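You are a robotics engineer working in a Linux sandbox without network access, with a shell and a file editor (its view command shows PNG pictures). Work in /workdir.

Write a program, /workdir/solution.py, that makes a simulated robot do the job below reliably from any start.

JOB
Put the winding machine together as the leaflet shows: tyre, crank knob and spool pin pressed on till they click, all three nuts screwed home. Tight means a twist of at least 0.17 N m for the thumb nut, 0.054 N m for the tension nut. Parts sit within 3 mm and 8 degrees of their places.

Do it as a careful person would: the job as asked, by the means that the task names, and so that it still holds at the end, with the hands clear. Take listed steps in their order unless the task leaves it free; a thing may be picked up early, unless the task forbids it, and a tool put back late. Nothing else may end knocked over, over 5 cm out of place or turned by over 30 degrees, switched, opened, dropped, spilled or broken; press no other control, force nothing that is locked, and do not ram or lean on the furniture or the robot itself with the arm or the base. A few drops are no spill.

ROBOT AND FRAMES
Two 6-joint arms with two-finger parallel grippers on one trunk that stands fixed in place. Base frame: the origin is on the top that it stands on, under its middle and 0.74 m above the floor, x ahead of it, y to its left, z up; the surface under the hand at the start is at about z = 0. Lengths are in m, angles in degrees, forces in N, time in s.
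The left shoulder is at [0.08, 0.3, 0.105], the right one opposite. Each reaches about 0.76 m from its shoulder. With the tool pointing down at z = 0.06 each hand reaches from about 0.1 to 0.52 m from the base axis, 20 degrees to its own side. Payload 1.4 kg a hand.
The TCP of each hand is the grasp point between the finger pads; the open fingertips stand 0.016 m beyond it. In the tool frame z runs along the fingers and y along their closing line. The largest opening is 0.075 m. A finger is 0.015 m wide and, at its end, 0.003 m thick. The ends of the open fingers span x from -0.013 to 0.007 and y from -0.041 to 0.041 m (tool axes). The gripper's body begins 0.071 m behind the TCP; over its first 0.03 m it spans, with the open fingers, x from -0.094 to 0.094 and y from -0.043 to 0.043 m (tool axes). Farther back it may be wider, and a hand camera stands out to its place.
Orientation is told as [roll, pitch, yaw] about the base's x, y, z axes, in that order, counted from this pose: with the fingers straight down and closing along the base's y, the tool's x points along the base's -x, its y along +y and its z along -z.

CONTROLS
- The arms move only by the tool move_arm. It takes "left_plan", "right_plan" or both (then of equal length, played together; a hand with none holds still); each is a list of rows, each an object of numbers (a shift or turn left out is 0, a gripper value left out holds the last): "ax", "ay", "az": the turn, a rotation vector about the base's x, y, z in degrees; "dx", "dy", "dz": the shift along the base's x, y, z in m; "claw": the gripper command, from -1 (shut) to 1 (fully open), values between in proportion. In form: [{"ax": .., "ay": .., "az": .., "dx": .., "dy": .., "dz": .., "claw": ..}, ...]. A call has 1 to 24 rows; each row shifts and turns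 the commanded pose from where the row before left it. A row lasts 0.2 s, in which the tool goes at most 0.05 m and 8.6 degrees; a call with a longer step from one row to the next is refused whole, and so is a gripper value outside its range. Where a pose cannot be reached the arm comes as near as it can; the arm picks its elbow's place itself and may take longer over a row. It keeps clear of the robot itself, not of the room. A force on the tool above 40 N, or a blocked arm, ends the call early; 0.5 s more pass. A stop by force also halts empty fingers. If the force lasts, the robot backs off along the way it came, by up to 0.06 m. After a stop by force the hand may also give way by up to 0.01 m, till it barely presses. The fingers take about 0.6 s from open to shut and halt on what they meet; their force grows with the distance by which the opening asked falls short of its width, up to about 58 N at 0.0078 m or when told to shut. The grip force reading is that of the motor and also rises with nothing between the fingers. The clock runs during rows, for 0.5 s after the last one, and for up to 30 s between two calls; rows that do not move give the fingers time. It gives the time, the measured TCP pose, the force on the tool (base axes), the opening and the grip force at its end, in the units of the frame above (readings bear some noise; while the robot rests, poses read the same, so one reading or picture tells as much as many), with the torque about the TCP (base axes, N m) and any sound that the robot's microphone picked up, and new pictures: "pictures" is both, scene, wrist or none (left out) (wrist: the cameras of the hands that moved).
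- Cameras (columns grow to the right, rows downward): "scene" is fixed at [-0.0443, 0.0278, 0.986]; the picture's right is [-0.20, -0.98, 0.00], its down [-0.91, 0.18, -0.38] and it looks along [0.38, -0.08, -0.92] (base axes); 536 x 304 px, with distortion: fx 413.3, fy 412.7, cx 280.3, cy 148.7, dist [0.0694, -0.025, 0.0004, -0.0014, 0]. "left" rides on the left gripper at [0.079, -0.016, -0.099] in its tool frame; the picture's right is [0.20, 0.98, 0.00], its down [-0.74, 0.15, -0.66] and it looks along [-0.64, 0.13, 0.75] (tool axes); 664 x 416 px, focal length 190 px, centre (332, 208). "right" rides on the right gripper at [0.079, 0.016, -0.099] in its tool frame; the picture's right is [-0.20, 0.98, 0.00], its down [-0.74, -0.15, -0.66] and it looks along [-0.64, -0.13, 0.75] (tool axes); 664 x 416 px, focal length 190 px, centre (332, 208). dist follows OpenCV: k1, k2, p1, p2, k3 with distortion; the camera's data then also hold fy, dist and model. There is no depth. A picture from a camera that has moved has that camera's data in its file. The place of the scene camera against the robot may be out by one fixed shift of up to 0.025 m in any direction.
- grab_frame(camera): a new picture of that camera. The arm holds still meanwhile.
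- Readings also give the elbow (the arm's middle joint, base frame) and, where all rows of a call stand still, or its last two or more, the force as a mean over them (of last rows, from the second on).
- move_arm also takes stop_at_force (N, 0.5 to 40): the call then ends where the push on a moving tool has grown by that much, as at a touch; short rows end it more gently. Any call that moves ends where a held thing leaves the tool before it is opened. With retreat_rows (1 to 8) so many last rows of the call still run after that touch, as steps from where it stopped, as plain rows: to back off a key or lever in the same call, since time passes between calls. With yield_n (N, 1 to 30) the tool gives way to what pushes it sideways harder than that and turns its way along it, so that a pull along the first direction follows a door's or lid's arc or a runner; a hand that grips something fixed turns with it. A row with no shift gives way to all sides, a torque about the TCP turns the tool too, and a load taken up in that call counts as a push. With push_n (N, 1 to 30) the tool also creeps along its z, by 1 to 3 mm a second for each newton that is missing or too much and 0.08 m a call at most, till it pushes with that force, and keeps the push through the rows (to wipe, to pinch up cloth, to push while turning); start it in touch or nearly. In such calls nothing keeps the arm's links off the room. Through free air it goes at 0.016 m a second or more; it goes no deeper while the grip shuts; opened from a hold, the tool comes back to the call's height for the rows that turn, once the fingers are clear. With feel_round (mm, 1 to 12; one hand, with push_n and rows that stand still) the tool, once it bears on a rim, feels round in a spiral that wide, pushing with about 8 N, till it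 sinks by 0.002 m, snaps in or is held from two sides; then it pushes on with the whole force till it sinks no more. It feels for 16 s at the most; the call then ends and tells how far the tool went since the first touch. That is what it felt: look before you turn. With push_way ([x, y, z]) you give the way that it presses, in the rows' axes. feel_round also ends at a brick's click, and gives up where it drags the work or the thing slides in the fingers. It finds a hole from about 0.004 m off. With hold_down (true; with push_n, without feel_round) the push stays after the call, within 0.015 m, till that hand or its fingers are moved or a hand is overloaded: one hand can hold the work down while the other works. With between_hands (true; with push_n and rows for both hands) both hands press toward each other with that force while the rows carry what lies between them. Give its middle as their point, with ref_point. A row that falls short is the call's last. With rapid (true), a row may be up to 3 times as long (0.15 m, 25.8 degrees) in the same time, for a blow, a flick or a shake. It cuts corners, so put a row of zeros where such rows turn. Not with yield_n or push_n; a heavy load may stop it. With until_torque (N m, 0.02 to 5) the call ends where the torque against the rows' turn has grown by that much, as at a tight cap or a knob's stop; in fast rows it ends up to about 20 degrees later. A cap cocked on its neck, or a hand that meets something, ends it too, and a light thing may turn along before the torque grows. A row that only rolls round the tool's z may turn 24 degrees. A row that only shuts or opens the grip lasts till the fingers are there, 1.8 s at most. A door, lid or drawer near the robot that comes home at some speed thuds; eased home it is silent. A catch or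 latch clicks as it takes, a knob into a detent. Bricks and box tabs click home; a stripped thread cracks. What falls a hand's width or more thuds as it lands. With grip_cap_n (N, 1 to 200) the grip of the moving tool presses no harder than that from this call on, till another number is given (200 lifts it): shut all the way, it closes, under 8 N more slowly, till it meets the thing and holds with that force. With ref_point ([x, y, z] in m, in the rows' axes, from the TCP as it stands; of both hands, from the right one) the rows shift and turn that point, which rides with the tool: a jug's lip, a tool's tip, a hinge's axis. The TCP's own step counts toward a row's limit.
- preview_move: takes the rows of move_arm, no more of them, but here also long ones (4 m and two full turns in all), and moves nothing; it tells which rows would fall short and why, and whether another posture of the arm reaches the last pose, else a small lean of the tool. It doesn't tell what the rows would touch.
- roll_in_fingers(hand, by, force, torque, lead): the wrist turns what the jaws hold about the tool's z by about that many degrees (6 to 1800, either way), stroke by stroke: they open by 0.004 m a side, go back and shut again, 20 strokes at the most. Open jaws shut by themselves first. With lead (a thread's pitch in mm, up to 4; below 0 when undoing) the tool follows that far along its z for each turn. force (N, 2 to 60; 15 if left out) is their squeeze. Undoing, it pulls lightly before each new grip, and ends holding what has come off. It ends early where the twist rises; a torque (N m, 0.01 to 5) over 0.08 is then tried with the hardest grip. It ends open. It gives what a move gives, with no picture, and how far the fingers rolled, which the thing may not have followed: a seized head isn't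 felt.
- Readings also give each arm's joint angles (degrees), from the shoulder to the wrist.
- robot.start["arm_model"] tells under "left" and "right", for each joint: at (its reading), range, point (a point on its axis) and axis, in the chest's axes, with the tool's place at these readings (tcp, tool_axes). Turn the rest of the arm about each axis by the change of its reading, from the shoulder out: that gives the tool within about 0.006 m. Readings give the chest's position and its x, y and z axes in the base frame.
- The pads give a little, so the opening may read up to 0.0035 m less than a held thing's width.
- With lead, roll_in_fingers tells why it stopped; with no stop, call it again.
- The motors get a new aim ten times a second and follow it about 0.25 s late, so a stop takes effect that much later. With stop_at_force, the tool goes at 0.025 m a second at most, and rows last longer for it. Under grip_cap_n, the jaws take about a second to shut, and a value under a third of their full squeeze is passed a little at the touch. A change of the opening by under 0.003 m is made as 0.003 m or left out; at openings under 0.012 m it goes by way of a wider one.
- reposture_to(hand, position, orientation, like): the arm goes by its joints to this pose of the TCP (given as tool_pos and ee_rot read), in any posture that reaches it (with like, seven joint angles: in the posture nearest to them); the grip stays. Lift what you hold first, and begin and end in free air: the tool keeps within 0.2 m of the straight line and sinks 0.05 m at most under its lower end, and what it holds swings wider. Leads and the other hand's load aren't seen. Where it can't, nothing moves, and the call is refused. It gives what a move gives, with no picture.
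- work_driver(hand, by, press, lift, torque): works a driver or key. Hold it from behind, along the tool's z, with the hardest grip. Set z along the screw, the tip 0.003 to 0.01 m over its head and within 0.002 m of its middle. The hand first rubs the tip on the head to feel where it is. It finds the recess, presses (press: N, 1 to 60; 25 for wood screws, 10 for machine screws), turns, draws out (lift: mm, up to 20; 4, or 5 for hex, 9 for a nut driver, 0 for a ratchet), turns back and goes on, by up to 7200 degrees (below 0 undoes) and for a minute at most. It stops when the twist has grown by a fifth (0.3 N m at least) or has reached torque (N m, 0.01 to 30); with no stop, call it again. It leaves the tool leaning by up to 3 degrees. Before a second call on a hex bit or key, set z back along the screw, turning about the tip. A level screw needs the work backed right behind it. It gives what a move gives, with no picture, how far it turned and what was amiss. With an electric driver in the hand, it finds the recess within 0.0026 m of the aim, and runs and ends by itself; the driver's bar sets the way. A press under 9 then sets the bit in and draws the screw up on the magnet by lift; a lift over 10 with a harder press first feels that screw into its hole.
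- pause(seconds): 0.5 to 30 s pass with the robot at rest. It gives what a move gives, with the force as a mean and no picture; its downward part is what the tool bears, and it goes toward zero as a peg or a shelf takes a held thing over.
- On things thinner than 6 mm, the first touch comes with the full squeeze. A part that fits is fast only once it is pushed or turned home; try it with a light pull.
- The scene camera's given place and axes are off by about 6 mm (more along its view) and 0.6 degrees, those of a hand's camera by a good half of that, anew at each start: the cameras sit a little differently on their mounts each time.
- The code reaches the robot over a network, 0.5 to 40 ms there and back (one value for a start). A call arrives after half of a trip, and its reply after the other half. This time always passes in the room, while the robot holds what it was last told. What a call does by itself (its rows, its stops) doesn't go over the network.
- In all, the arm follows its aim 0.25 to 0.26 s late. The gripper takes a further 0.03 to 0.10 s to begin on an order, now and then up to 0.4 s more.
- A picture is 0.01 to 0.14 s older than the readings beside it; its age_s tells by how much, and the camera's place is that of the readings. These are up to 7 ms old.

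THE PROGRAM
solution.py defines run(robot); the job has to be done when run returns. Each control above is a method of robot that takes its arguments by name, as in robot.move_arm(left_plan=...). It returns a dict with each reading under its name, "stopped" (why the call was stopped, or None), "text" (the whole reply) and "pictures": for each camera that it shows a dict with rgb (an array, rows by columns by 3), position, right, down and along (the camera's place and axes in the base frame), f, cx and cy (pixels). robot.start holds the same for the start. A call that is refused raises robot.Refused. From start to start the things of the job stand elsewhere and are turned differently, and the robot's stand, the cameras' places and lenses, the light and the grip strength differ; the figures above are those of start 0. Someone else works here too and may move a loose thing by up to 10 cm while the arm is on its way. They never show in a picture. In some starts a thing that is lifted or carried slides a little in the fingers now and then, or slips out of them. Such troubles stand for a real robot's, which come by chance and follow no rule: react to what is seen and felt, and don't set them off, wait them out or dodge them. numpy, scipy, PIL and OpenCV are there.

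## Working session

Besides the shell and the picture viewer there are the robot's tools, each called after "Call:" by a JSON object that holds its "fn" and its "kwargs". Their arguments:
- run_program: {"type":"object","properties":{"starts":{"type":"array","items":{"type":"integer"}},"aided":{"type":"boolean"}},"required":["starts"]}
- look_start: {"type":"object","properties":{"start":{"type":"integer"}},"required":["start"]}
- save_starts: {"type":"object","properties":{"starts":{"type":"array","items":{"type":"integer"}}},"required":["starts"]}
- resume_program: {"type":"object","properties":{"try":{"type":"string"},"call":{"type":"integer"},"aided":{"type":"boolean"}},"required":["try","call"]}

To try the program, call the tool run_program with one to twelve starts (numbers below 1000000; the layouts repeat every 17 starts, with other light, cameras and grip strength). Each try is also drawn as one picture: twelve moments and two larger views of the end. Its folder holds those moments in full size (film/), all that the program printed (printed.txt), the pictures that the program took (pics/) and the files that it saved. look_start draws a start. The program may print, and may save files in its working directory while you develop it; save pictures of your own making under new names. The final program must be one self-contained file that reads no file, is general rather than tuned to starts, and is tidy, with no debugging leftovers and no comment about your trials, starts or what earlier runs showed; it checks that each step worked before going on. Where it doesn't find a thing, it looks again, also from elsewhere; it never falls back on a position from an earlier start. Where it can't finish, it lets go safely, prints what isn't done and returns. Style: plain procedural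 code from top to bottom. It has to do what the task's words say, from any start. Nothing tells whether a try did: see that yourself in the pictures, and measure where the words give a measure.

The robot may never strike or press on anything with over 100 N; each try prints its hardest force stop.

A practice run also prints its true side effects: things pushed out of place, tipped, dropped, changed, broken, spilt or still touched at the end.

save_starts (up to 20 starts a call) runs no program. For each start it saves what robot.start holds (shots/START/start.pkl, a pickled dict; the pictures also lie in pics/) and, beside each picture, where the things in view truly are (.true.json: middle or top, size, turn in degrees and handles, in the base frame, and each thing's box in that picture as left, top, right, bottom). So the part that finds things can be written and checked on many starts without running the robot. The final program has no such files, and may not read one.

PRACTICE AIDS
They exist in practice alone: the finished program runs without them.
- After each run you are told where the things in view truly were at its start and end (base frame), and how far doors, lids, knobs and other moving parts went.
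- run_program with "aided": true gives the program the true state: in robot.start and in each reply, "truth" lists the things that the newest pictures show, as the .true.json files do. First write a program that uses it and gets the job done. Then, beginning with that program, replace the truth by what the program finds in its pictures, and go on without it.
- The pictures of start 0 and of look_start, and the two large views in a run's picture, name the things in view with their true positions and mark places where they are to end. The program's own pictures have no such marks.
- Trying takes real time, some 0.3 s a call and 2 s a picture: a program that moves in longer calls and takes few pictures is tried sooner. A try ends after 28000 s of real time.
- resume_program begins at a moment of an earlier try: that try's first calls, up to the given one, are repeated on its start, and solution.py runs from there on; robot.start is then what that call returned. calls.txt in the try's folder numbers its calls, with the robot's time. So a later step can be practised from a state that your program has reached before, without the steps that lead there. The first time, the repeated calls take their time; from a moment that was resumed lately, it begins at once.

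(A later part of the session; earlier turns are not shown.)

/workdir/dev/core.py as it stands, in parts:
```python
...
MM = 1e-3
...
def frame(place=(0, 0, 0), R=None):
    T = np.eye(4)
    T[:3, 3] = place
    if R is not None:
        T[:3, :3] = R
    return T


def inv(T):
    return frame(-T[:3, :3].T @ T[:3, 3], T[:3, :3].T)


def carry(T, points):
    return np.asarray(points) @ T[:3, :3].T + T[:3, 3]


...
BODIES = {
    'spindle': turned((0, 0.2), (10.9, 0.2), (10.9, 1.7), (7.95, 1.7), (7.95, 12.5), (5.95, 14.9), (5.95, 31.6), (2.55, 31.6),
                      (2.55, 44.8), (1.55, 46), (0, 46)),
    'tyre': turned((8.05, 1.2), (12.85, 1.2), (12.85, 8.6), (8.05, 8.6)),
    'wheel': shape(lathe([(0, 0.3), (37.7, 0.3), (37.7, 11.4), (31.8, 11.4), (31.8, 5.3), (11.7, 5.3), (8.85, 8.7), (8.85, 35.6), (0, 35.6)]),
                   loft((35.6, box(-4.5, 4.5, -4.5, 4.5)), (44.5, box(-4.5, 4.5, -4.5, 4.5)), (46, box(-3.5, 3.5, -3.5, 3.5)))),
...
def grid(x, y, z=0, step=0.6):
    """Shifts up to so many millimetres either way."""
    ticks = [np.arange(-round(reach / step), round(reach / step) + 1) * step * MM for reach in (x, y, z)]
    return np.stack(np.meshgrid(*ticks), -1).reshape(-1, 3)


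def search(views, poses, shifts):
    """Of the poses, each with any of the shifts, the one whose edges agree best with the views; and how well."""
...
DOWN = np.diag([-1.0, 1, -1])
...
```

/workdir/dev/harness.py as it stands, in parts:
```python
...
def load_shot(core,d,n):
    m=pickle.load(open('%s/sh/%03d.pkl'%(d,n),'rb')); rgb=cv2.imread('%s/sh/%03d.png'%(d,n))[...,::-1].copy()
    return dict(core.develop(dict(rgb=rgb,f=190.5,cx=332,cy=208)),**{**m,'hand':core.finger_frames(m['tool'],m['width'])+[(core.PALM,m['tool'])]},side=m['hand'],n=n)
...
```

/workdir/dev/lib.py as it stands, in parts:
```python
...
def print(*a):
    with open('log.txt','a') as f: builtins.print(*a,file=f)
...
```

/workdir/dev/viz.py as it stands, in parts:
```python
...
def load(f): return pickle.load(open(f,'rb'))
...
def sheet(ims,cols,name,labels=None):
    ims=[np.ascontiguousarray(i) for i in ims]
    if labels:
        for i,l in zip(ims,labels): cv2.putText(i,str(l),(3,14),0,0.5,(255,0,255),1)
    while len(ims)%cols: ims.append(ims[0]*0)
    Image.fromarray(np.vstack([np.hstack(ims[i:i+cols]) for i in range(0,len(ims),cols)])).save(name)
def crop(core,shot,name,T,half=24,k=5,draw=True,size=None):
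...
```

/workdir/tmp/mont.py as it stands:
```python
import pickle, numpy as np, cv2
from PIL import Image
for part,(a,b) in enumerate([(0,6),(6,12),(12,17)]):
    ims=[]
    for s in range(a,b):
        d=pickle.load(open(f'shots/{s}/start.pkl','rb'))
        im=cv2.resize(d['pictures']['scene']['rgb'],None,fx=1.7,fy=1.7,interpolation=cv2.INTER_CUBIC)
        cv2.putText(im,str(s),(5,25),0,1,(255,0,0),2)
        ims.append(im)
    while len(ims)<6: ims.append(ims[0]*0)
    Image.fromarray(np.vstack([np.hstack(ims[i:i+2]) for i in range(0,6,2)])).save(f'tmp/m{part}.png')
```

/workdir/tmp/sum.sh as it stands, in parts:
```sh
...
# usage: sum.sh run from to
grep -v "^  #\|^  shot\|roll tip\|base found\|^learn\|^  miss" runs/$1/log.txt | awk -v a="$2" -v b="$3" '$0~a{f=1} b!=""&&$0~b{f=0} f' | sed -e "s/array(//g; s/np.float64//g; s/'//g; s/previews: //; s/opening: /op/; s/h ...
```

```bash
cd /workdir; awk '/^TRY/,0' runs/026_start13/log.txt | grep -E "^TRY|first push|PRESS|push_n|HELD|base found|WATCH" | sed -e "s/array(//g; s/np.float64//g; s/'//g; s/  */ /g; s/push_way: \[[^]]*\]//; s/T\[[^]]*\]//" | sed -E 's/([0-9]\.[0-9]{2})[0-9]+/\1/g' | cut -c1-150 | sed -n '1,60p'; grep -h "^END" runs/025_start*/log.txt; grep -h "^END" runs/026_start*/log.txt;  grep "ahead\|^REST" runs/026_start0/log.txt | head -20 | cut -c1-150; grep "ahead\|^REST" runs/025_start0/log.txt | tail -6 | cut -c1-150
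```

```text
TRY spool pin (0, -1.5) start [ 0.3 0.8 -0.1 0. 0. -0.1]
 #90 t136.4 l n9 d[0. 0. 0.] {push_n: 5, }-> p[187.3 -17.7 47.1] F[ 2 -1 6]  w18.6 g53 
 first push to 10.4
 #91 t153.3 l n12 d[0. 0. 0.] {push_n: 22, , feel_round: 4}-> p[188.3 -17.8 46.5] F[ 1 -4 12]  w18.6 g53 the left tool went since the first touch: [0.
 PRESS 10.36 9.81 0
 HELD merit 0.24 found 0.35 [ 1. 1.2 17.9] axis [0.9 0. ]
 base found 0.70 [-1.1 -0. 1.8 1.1 1.3 -0.3]
TRY spool pin (0, 0) start [ 0.6 0.4 -0.2 0.1 -0.1 -0.2]
 #101 t161.6 l n9 d[0. 0. 0.] {push_n: 5, }-> p[188. -17.7 46.7] F[0 1 5]  w18.6 g53 
 first push to 10.1
 #102 t178.5 l n12 d[0. 0. 0.] {push_n: 22, , feel_round: 4}-> p[188.8 -17.6 46.2] F[ 1 -3 12]  w18.6 g53 the left tool went since the first touch: [0
 PRESS 10.06 9.70 0
 HELD merit 0.20 found 0.36 [ 2.4 1.1 18.2] axis [ 1.4 -0.2]
 base found 0.74 [-1.1 -0.1 1.8 1. 1.2 -0.3]
TRY spool pin (-1.3, 0) start [-0.2 0.3 0. 0.4 -0.2 0.2]
 #111 t186.1 l n9 d[0. 0. 0.] {push_n: 5, }-> p[187.6 -20.9 47. ] F[ 1 -3 6]  w18.6 g52 
 first push to 10.4
 #112 t203.0 l n12 d[0. 0. 0.] {push_n: 22, , feel_round: 4}-> p[189.8 -20.6 46.7] F[ 1 -6 12]  w18.6 g54 the left tool went since the first touch: [0
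 PRESS 10.36 10.04 0
 HELD merit 0.23 found 0.35 [ 1.7 1.1 18.2] axis [ 1.8 -0.2]
 base found 0.71 [-1.6 0. 1.9 1.1 1.4 -0.3]
TRY spool pin (1.3, 0) start [-1.6 2.8 -0.2 0.6 0.3 -0. ]
 #124 t212.8 l n9 d[0. 0. 0.] {push_n: 5, }-> p[185.3 -15.2 47. ] F[ 1 -2 6]  w18.6 g53 
 first push to 10.2
 #125 t229.7 l n12 d[0. 0. 0.] {push_n: 22, , feel_round: 4}-> p[186.5 -14.9 46.8] F[ 0 -2 11]  w18.6 g53 the left tool went since the first touch: [0
 PRESS 10.23 10.00 0
 HELD merit 0.18 found 0.35 [ 1.9 1. 18.1] axis [2.3 0.5]
 base found 0.72 [-0.7 0.1 2.1 1. 1.2 -0.1]
TRY spool pin (0, 1.5) start [-0.3 -0. -0.3 -0.1 0.5 0.2]
 #133 t236.5 l n9 d[0. 0. 0.] {push_n: 5, }-> p[189.5 -19.8 46.8] F[ 1 -3 6]  w18.6 g53 
 first push to 10.0
 #134 t253.4 l n12 d[0. 0. 0.] {push_n: 22, , feel_round: 4}-> p[191. -19.5 46.5] F[ 0 -2 12]  w18.6 g53 the left tool went since the first touch: [0.
 PRESS 9.97 9.55 0
 HELD merit 0.23 found 0.35 [ 2.2 0.8 18.1] axis [2.5 0.5]
 base found 0.72 [-0.9 -0.2 1.6 0.9 1.5 -0.2]
TRY spool pin (0, -1.5) start [-0.3 0.4 -0. -0.2 -0. 0.2]
 #143 t261.2 l n9 d[0. 0. 0.] {push_n: 5, }-> p[184.4 -20. 46.8] F[ 1 -3 6]  w18.6 g53 
 first push to 9.8
 #144 t278.1 l n12 d[0. 0. 0.] {push_n: 22, , feel_round: 4}-> p[186. -19.7 46.5] F[ 0 -5 12]  w18.6 g52 the left tool went since the first touch: [0.
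 PRESS 9.81 9.61 0
 HELD merit 0.23 found 0.34 [ 0.7 1. 17.6] axis [3.1 1. ]
 base found 0.71 [-0.2 -0.4 1.5 0.9 1.3 -0. ]
TRY spool pin (-2.7, 0) start [-0.8 1.1 0.3 0.1 -0.1 -0.1]
 #155 t287.2 l n9 d[0. 0. 0.] {push_n: 5, }-> p[188.5 -20.7 46.8] F[-1 0 6]  w18.6 g53 
 first push to 10.1
 #156 t304.1 l n12 d[0. 0. 0.] {push_n: 22, , feel_round: 4}-> p[188.9 -20.8 46.3] F[-1 -2 11]  w18.6 g53 the left tool went since the first touch: [0
 PRESS 10.10 9.71 0
 HELD merit 0.22 found 0.37 [ 1.8 0.9 17.8] axis [2.9 0.7]
 base found 0.70 [-1.7 0.6 1.6 1.3 1.5 -0.2]
TRY spool pin (2.7, 0) start [-0.6 0.4 0.1 -0.2 0.3 -0. ]
 #166 t312.4 l n9 d[0. 0. 0.] {push_n: 5, }-> p[185.7 -15.4 47.3] F[ 2 -4 6]  w18.6 g53 
 first push to 10.6
 #167 t329.3 l n12 d[0. 0. 0.] {push_n: 22, , feel_round: 4}-> p[187.5 -16.6 47. ] F[ 0 -5 12]  w18.6 g53 the left tool went since the first touch: [0
 PRESS 10.64 10.48 0
 HELD merit 0.23 found 0.37 [ 2. 1. 17.7] axis [2.6 0.5]
 base found 0.70 [-1. -0.9 1.5 0.9 1.4 -0.2]
TRY spool pin (0, 3) start [ 0.1 -0.7 -0.2 -0.3 0. 0. ]
 #180 t340.0 l n9 d[0. 0. 0.] {push_n: 5, }-> p[191.2 -20.7 46.7] F[ 1 -4 6]  w18.6 g53 
 first push to 10.1
WATCHDOG
END sim 1270 real 1601 cpu 71 rss 242
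END sim 1298 real 1724 cpu 76 rss 243
END sim 1266 real 1601 cpu 72 rss 246
END sim 1430 real 1832 cpu 107 rss 249
END sim 1600 real 1936 cpu 203 rss 258
END sim 1363 real 1676 cpu 97 rss 260
END sim 1324 real 1695 cpu 60 rss 244
END sim 1260 real 1569 cpu 78 rss 241
END sim 1340 real 1641 cpu 79 rss 245
END sim 1577 real 1994 cpu 124 rss 261
END sim 208 real 347 cpu 51 rss 159
END sim 185 real 289 cpu 29 rss 159
END sim 158 real 226 cpu 24 rss 158
END sim 172 real 261 cpu 29 rss 159
END sim 178 real 314 cpu 50 rss 160
  ahead [304.8 287.3   6. ] [-0.5 -0.8 -0.2] 0.6963065021785413 (100, 4.5)
  ahead [304.8 287.3   6. ] [-0.4  0.9 -0.2] 0.6963065021785413 (100, 4.5)
  ahead [304.8 287.3   6. ] [-0.1 -1.  -0.2] 0.40000000000000036 (100, 4.5)
  ahead [304.8 287.3   6. ] [ 0.1  1.  -0.2] 0.40000000000000036 (100, 4.5)
  ahead [304.8 287.3   6. ] [ 0.4 -0.9 -0.2] 0.10369349782145854 (100, 4.5)
  ahead [304.8 287.3   6. ] [ 0.5  0.8 -0.2] 0.10369349782145854 (100, 4.5)
  ahead [304.8 287.3   6. ] [ 0.8 -0.5 -0.2] -0.1132179163862519 (100, 4.5)
  ahead [304.8 287.3   6. ] [ 0.9  0.4 -0.2] -0.1132179163862519 (100, 4.5)
  ahead [304.8 287.3   6. ] [ 1.  -0.1 -0.2] -0.1926130043570824 (100, 4.5)
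  ahead [297.1 108.2   0. ] [-0.9 -0.4 -0.2] 0.6963065021785413 (100, 4.5)
  ahead [297.1 108.2   0. ] [ 0.2  1.  -0.2] 0.6963065021785413 (100, 4.5)
  ahead [297.1 108.2   0. ] [-0.6 -0.8 -0.2] 0.40000000000000036 (100, 4.5)
  ahead [297.1 108.2   0. ] [ 0.6  0.8 -0.2] 0.40000000000000036 (100, 4.5)
  ahead [297.1 108.2   0. ] [-0.2 -1.  -0.2] 0.10369349782145854 (100, 4.5)
  ahead [297.1 108.2   0. ] [ 0.9  0.4 -0.2] 0.10369349782145854 (100, 4.5)
  ahead [297.1 108.2   0. ] [ 0.4 -0.9 -0.2] -0.1132179163862519 (100, 4.5)
  ahead [297.1 108.2   0. ] [ 1.  -0.2 -0.2] -0.1132179163862519 (100, 4.5)
  ahead [297.1 108.2   0. ] [ 0.8 -0.6 -0.2] -0.1926130043570824 (100, 4.5)
  ahead [331.1 103.2   0. ] [-0.9 -0.4 -0.2] 0.6963065021785413 (100, 4.5)
  ahead [331.1 103.2   0. ] [ 0.1  1.  -0.2] 0.6963065021785413 (100, 4.5)
  ahead [297.1 108.2   0. ] [ 0.9  0.4 -0.2] -0.5595900362528878 (95, 4.5)
  ahead [297.1 108.2   0. ] [ 0.4 -0.9 -0.2] -0.1132179163862519 (100, 4.5)
  ahead [297.1 108.2   0. ] [ 1.  -0.2 -0.2] -0.1132179163862519 (100, 4.5)
  ahead [297.1 108.2   0. ] [ 0.8 -0.6 -0.2] -0.1926130043570824 (100, 4.5)
REST (array([328.4, 238.7,  17.6]), np.float64(99.00000000000003), array([ 0.,  0., -1.]))
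REST (array([306.8, 217.9,   6.5]), np.float64(3.999999999998856), array([ 0.8, -0. , -0.6]))
```

```bash
cd /workdir; grep -n "shot\|^TRY\|HELD\|^PICK\|^REST" runs/026_start13/log.txt | sed -n '14,40p' | cut -c1-120; cat dev/mont.py
```

```text
98:  shot 10 l
99:PICK spool pin merit 0.52 [ 0.8  0.6 -0.5] {'cost': 2.7, 'direct': 0.0, 'lean': -55.0, 'opening': 19.9, 'hover': 31.3
107:  shot 11 l
108:  HELD merit 0.22 found 0.42 [-18.3  -0.8  24.5] axis [46.9  0. ]
109:REST (array([302.9, 208.8,   6.5]), np.float64(4.0000000000006795), array([ 0.8,  0. , -0.6]))
119:  shot 12 l
121:  shot 13 l
124:  shot 14 l
125:PICK spool pin merit 0.64 [ 0.2 -0.1 -0.9] {'cost': 0.0, 'direct': 1.0, 'lean': 0.0, 'opening': 33.8, 'hover': 45.0,
134:  shot 15 l
135:  HELD merit 0.18 found 0.25 [ 3.   0.6 15.8] axis [2.1 0.4]
140:  shot 16 l
141:  HELD merit 0.18 found 0.35 [ 0.5  1.  17.9] axis [1.5 0.3]
148:TRY spool pin (0, -1.5) start [ 0.3  0.8 -0.1  0.   0.  -0.1]
159:  shot 17 l
160:  HELD merit 0.24 found 0.35 [ 1.   1.2 17.9] axis [0.9 0. ]
165:TRY spool pin (0, 0) start [ 0.6  0.4 -0.2  0.1 -0.1 -0.2]
175:  shot 18 l
176:  HELD merit 0.20 found 0.36 [ 2.4  1.1 18.2] axis [ 1.4 -0.2]
181:TRY spool pin (-1.3, 0) start [-0.2  0.3  0.   0.4 -0.2  0.2]
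192:  shot 19 l
193:  HELD merit 0.23 found 0.35 [ 1.7  1.1 18.2] axis [ 1.8 -0.2]
200:TRY spool pin (1.3, 0) start [-1.6  2.8 -0.2  0.6  0.3 -0. ]
211:  shot 20 l
212:  HELD merit 0.18 found 0.35 [ 1.9  1.  18.1] axis [2.3 0.5]
215:TRY spool pin (0, 1.5) start [-0.3 -0.  -0.3 -0.1  0.5  0.2]
227:  shot 21 l
import sys;sys.path.insert(0,'/workdir/dev')
from viz import *
# usage: mont.py run cols half k n1 n2 ...   crops round the fingertips
d=sys.argv[1]; cols,half,k=int(sys.argv[2]),int(sys.argv[3]),float(sys.argv[4]); ims=[];lab=[]
for n in sys.argv[5:]:
    dd=d
    if ':' in n: dd,n=n.split(':')
    im=cv2.imread('/workdir/runs/%s/sh/%03d.png'%(dd,int(n)))[::-1,::-1,::-1]
    if half: im=im[max(0,228-half):228+half,332-half:332+half]
    ims.append(cv2.resize(im,None,fx=k,fy=k,interpolation=cv2.INTER_CUBIC)); lab.append(n)
sheet(ims,cols,'/workdir/tmp/a.png',lab)
```

```bash
cd /workdir; python dev/mont.py 026_start13 2 90 3.5 14 15 16 20
```

```text
(no output)
```

View /workdir/tmp/a.png

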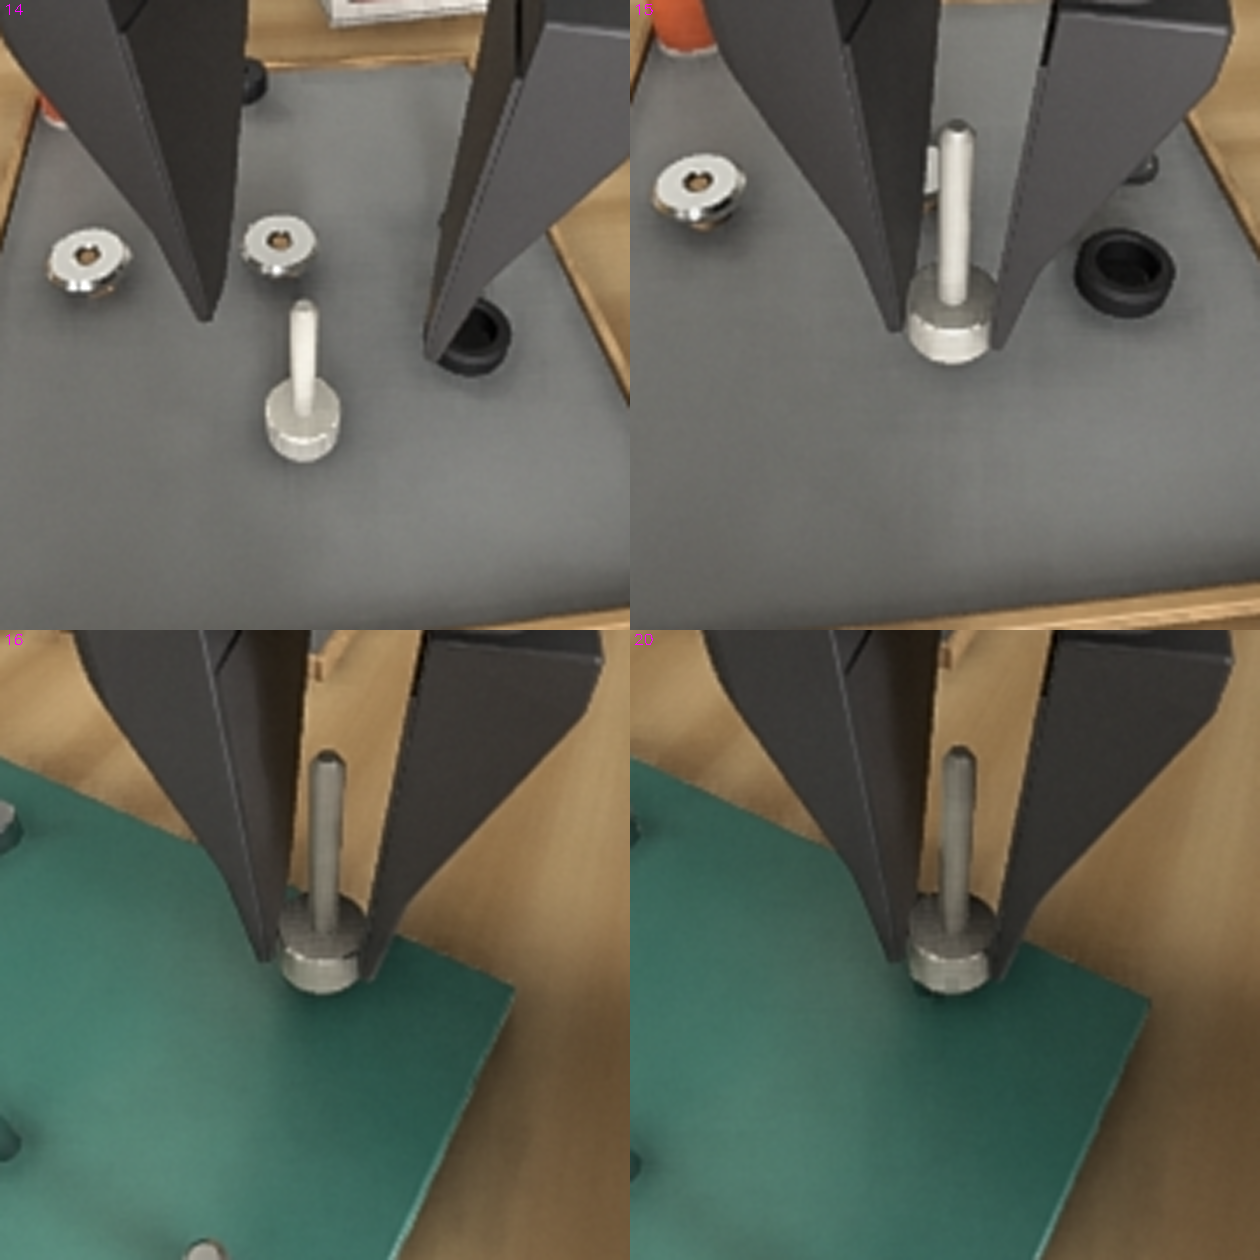

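```bash
cd /workdir; grep HELD runs/025_start13/log.txt | cut -c1-70 | head -14; cat dev/viz.py | head -40; grep -n "def search" -A22 src/p3_see.py; grep -n "def settle" -A30 src/p3_see.py
```

```text
  HELD merit 0.44 found 0.60 [-0.4 -1.2 32.1] axis [0.6 0.1]
  HELD merit 0.39 found 0.60 [-0.9 -1.3 32.9] axis [ 0.6 -0.8]
  HELD merit 0.73 found 0.80 [-0.5 -1.1 15.9] axis [-0.   0.1]
  HELD merit 0.64 found 0.73 [-0.6 -1.1 16.1] axis [0.3 0.1]
  HELD merit 0.53 found 0.65 [-0.2 -0.2 33.5] axis [-0.6  0.4]
  HELD merit 0.55 found 0.64 [-0.1 -0.  33.5] axis [-0.8  0.5]
  HELD merit 0.57 found 0.69 [ 1.   0.  22.5] axis [ 2.8 -0.1]
  HELD merit 0.48 found 0.64 [ 0.8  0.  22.9] axis [2.9 0.1]
  HELD merit 0.45 found 0.59 [-0.4  0.2 24.8] axis [2.  0.3]
  HELD merit 0.50 found 0.61 [-0.8  0.2 25.3] axis [0.4 0.4]
  HELD merit 0.52 found 0.63 [-0.6  0.1 25. ] axis [-0.   0.4]
  HELD merit 0.68 found 0.78 [ 1.   0.1 16.1] axis [0.6 0.2]
  HELD merit 0.81 found 0.86 [ 0.7 -0.1 16.4] axis [0.7 0.4]
  HELD merit 0.84 found 0.86 [ 0.6 -0.1 16.5] axis [0.3 0.5]
import pickle, numpy as np, cv2,glob
from PIL import Image
def load(f): return pickle.load(open(f,'rb'))
def proj(p,P):
    P=np.asarray(P)-p['position']; z=P@p['along']
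    return np.stack([P@p['right']/z*p['f']+p['cx'],P@p['down']/z*p['f']+p['cy']],-1)
def upright(p,c,half=0.03,n=440,up=(0,0,1)):
    "virtual camera looking at c"
    d=np.array(c)-p['position']; D=np.linalg.norm(d); d/=D
    r=np.cross(d,up); r/=np.linalg.norm(r); dn=np.cross(d,r)
    s=np.linspace(-half,half,n); U,V=np.meshgrid(s,s)
    uv=proj(p,np.array(c)+U[...,None]*r+V[...,None]*dn).astype('f4')
    return cv2.remap(p['rgb'],uv[...,0]-.5,uv[...,1]-.5,cv2.INTER_CUBIC)
def sheet(ims,cols,name,labels=None):
    ims=[np.ascontiguousarray(i) for i in ims]
    if labels:
        for i,l in zip(ims,labels): cv2.putText(i,str(l),(3,14),0,0.5,(255,0,255),1)
    while len(ims)%cols: ims.append(ims[0]*0)
    Image.fromarray(np.vstack([np.hstack(ims[i:i+cols]) for i in range(0,len(ims),cols)])).save(name)
def crop(core,shot,name,T,half=24,k=5,draw=True,size=None):
    "zoomed upright crop with model edges"
    c=core; uv=c.pixels(shot,c.place_of(name,T)); d=np.linalg.norm(c.place_of(name,T)-shot['pose'][:3,3])
    s=k*d/0.19; n=int(2*half*k); M=np.array([[-s,0,n/2+s*uv[0]],[0,-s,n/2+s*uv[1]]])
    im=cv2.warpAffine(shot['image'],M,(n,n),flags=cv2.INTER_CUBIC).clip(0,255).astype(np.uint8)
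    if draw:
        for p in c.visible_edges(shot,c.BODIES[name],T,shot['hand'])[1]@M[:,:2].T+M[:,2]: cv2.circle(im,(int(p[0]),int(p[1])),1,(0,255,0),-1)
    return im
87:def search(views, poses, shifts):
88-    """Of the poses, each with any of the shifts, the one whose edges agree best with the views; and how well."""
89-    best = -1, poses[0]
90-    for T in poses:
91-        scores = [agreement(shot, body, T @ on, screens, shifts) for shot, body, on, screens in views]
92-        merit = sum(score for score, _ in scores) / (sum(count for _, count in scores) + 8)
93-        if merit.max() > best[0]:
94-            best = merit.max(), frame(shifts[merit.argmax()]) @ T
95-    return best[1], best[0]
96-
97-
98-def edge_terms(shot, body, T, reach, screens):
99-    """Normal equations for the twist of a body that lays its edges on the picture's, and the share that lie on them."""
100-    points, uv, normal, outline = visible_edges(shot, body, T, screens)
101-    if len(points) < 4:
102-        return np.zeros((6, 6)), np.zeros(6), np.zeros(2)
103-    offset, clear = edge_offsets(shot, uv, normal, reach)
104-    gradient = pixel_gradient(shot, points, normal)
105-    rates = np.c_[gradient, cross(points - T[:3, 3], gradient)]
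106-    scatter = max(0.45, reach / 2)
107-    worth = np.where(outline, 1, 0.4)
108-    weight = worth * clear / (scatter + offset ** 2 / scatter) ** 2
109-    return rates.T @ (rates * weight[:, None]), rates.T @ (weight * offset), np.array([worth @ (clear / (1 + offset ** 2)), worth.sum()])
112:def settle(views, T, spread, reaches=(3, 2, 1.5, 1, 1), guess=None, wobble=None):
113-    """Fits a pose to the edges in views (shot, body, pose of the body on T, screens); spread is its prior covariance.
114-
115-    Gives the pose, the information that the edges hold on it, and the share of them that were found."""
116-    pose = T if guess is None else guess
117-    for reach in reaches:
118-        info, pull, found = np.zeros((6, 6)), np.zeros(6), np.zeros(2)
119-        for shot, body, on, screens in views:
120-            H, b, share = edge_terms(shot, body, pose @ on, reach, screens)
121-            lever = screws(np.tile(pose[:3, 3], (3, 1)), np.eye(3), (pose @ on)[:3, 3])
122-            lever = np.c_[np.eye(6)[:, :3], lever]
123-            H, b = lever.T @ H @ lever, lever.T @ b
124-            soften = np.eye(6) if wobble is None else np.linalg.inv(np.eye(6) + H @ wobble)
125-            info, pull, found = info + soften @ H, pull + soften @ b, found + share
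126-        moved = twist_between(T, pose)
127-        pose = nudged(T, spread @ np.linalg.solve(np.eye(6) + info @ spread, pull + info @ moved))
128-    return pose, info, found[0] / (found[1] + 3)
129-
130-
131-def screws(points, axes, about):
132-    """As columns, the twists about a point that unit turns round the given axes cause."""
133-    return np.r_[cross(axes, about - points).T, axes.T]
134-
135-
136-def spread_of(shift, tilt):
137-    """A pose covariance from deviations along (mm) and about (degrees) the three axes."""
138-    return np.diag(np.r_[np.broadcast_to(shift, 3) * MM, np.radians(np.broadcast_to(tilt, 3))] ** 2)
139-
140-
141-def greenness(image):
142-    red, green = np.float32(image[..., 0]), np.float32(image[..., 1])
```

```bash
cd /workdir; cat > tmp/w2.py <<'EOF'
import sys; sys.path.insert(0,'/workdir/dev')
from harness import *
import core; from core import *
import viz
ims=[]
for run,n,h in (('026_start13',15,(3,.6,15.8)),('026_start13',16,(.5,1,17.9)),('026_start13',20,(1.9,1,18.1))):
    sh=load_shot(core,'runs/'+run,n); ax=sh['tool'][:3,:3]
    T=frame(carry(sh['tool'],np.array(h)*MM)); views=[(sh,BODIES['spool pin'],np.eye(4),sh['hand'])]
    T=sh['tool']@frame(np.array(h)*MM,DOWN)
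    B,m=search(views,[T],grid(8,8,8,0.5)@ax.T); print(n,m,(inv(sh['tool'])@B)[:3,3]*1e3, 'cam',(inv(sh['tool'])@sh['pose'])[:3,3]*1e3)
    ims+=[viz.crop(core,sh,'spool pin',T,40,5),viz.crop(core,sh,'spool pin',B,40,5)]
viz.sheet(ims[2:],4,'tmp/a.png')
m=pickle.load(open('runs/025_start13/sh/151.pkl','rb')); print(m['hand'],(inv(m['tool'])@m['pose'])[:3,3]*1e3)
import glob
for s in (0,1,4,6,9,10,11,13,14,15,16):
    o=[]
    for run,k in (('025',-1),('026',1)):
        for f in sorted(glob.glob('runs/%s_start%d/sh/*.pkl'%(run,s)))[::k]:
            m=pickle.load(open(f,'rb'))
            if m['hand']=='left': o.append((inv(m['tool'])@m['pose'])[:3,3]*1e3); break
    print(s,o[0],o[1]-o[0])
EOF
python tmp/w2.py
```

```text
Traceback (most recent call last):
  File "/workdir/tmp/w2.py", line 10, in <module>
    B,m=search(views,[T],grid(8,8,8,0.5)@ax.T); print(n,m,(inv(sh['tool'])@B)[:3,3]*1e3, 'cam',(inv(sh['tool'])@sh['pose'])[:3,3]*1e3)
        ~~~~~~^^^^^^^^^^^^^^^^^^^^^^^^^^^^^^^^
  File "/workdir/dev/core.py", line 336, in search
    scores = [agreement(shot, body, T @ on, screens, shifts) for shot, body, on, screens in views]
              ~~~~~~~~~^^^^^^^^^^^^^^^^^^^^^^^^^^^^^^^^^^^^^
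  File "/workdir/dev/core.py", line 322, in agreement
    field = cv2.remap(shot['edges'], u / depth, v / depth, cv2.INTER_LINEAR)
cv2.error: OpenCV(4.12.0) /io/opencv/modules/imgproc/src/imgwarp.cpp:1713: error: (-215:Assertion failed) dst.cols < SHRT_MAX && dst.rows < SHRT_MAX && src.cols < SHRT_MAX && src.rows < SHRT_MAX in function 'remap'
```

View /workdir/tmp/a.png

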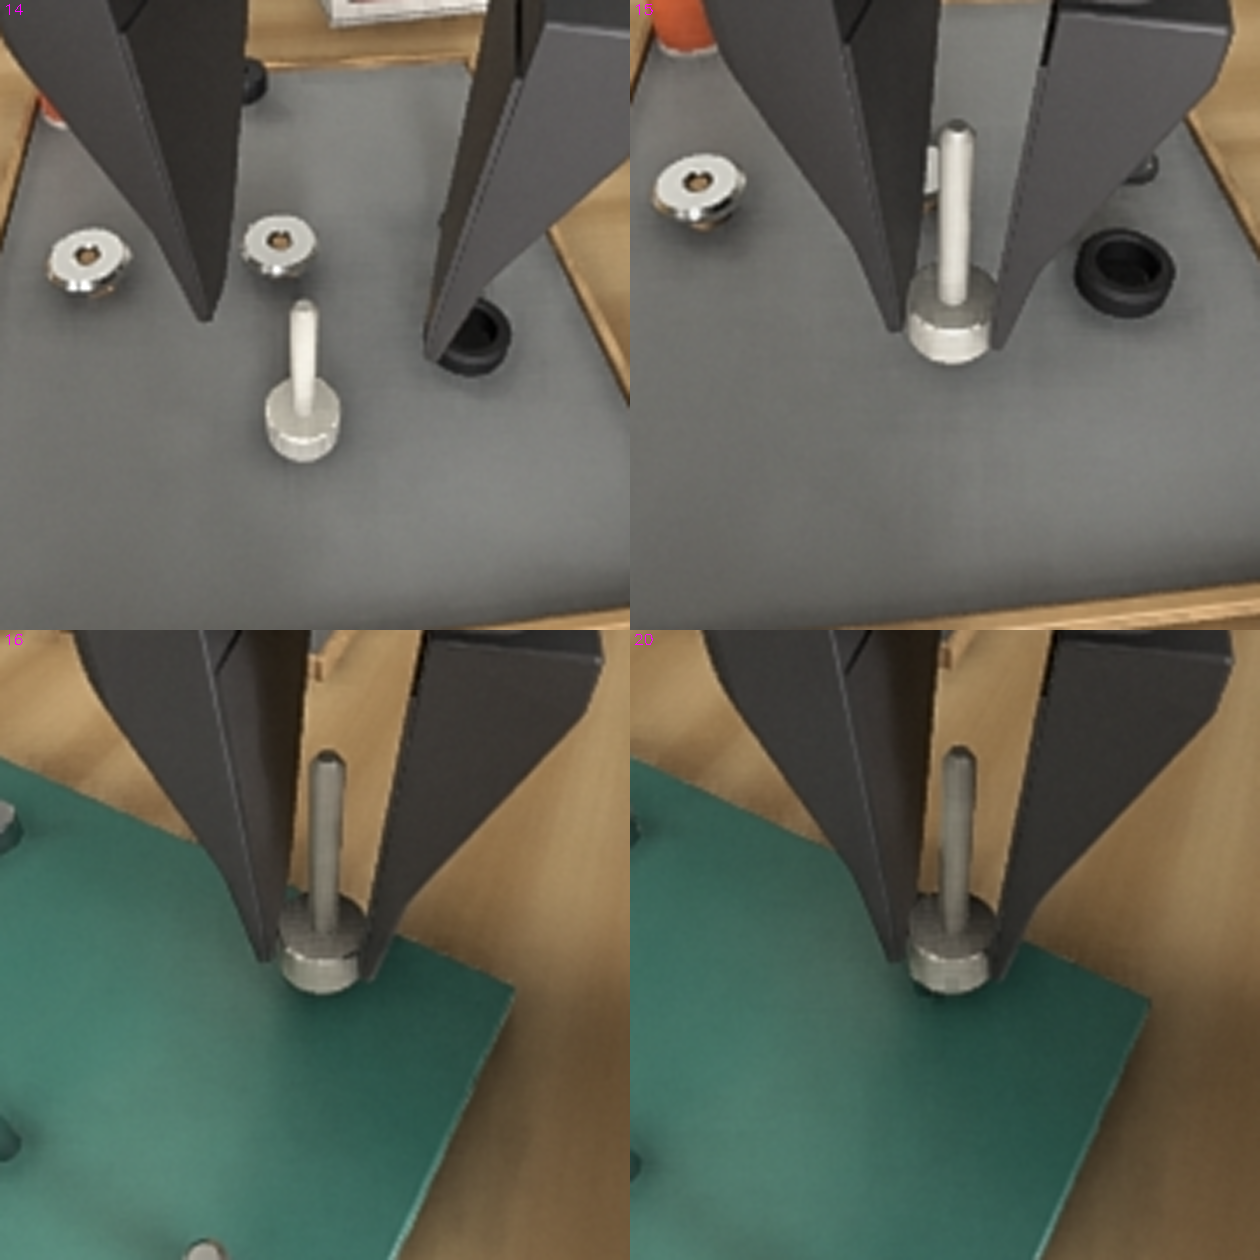

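```bash
cd /workdir; sed -i 's/grid(8,8,8,0.5)/grid(7.7,7.7,7.7,0.7)/' tmp/w2.py; python tmp/w2.py
```

```text
15 0.5932108758953089 [-4.  -2.2 20.7] cam [  79.9  -17.3 -104.5]
16 0.45759485728705107 [-4.4 -2.5 21.4] cam [  79.9  -17.3 -104.5]
20 0.4222562762712337 [-2.3 -3.2 18.8] cam [  79.9  -17.3 -104.5]
left [  80.1  -16.5 -104.6]
0 [ 76.7 -20.  -99.2] [0.2 0.3 0.1]
1 [ 77.4 -19.4 -96.5] [-0.4 -0.2 -0.1]
4 [ 81.  -18.4 -99.4] [-0.1 -0.2  0.1]
6 [  82.2  -17.3 -100.1] [ 0.2 -0.   0.1]
9 [  78.3  -15.8 -104.9] [-0.  -0.3  0.2]
10 [ 77.9 -15.9 -97. ] [-2.6  0.  -4.7]
11 [  79.3  -15.6 -102. ] [ 0.2  0.3 -0.1]
13 [  80.1  -16.5 -104.6] [-0.1 -0.7  0.1]
14 [ 80.9 -17.8 -98.4] [-3.8 -1.7  1.8]
15 [ 75.4 -13.7 -97.8] [0.2 0.1 0.1]
16 [  78.3  -17.2 -103.2] [-0.  -0.1  0. ]
```

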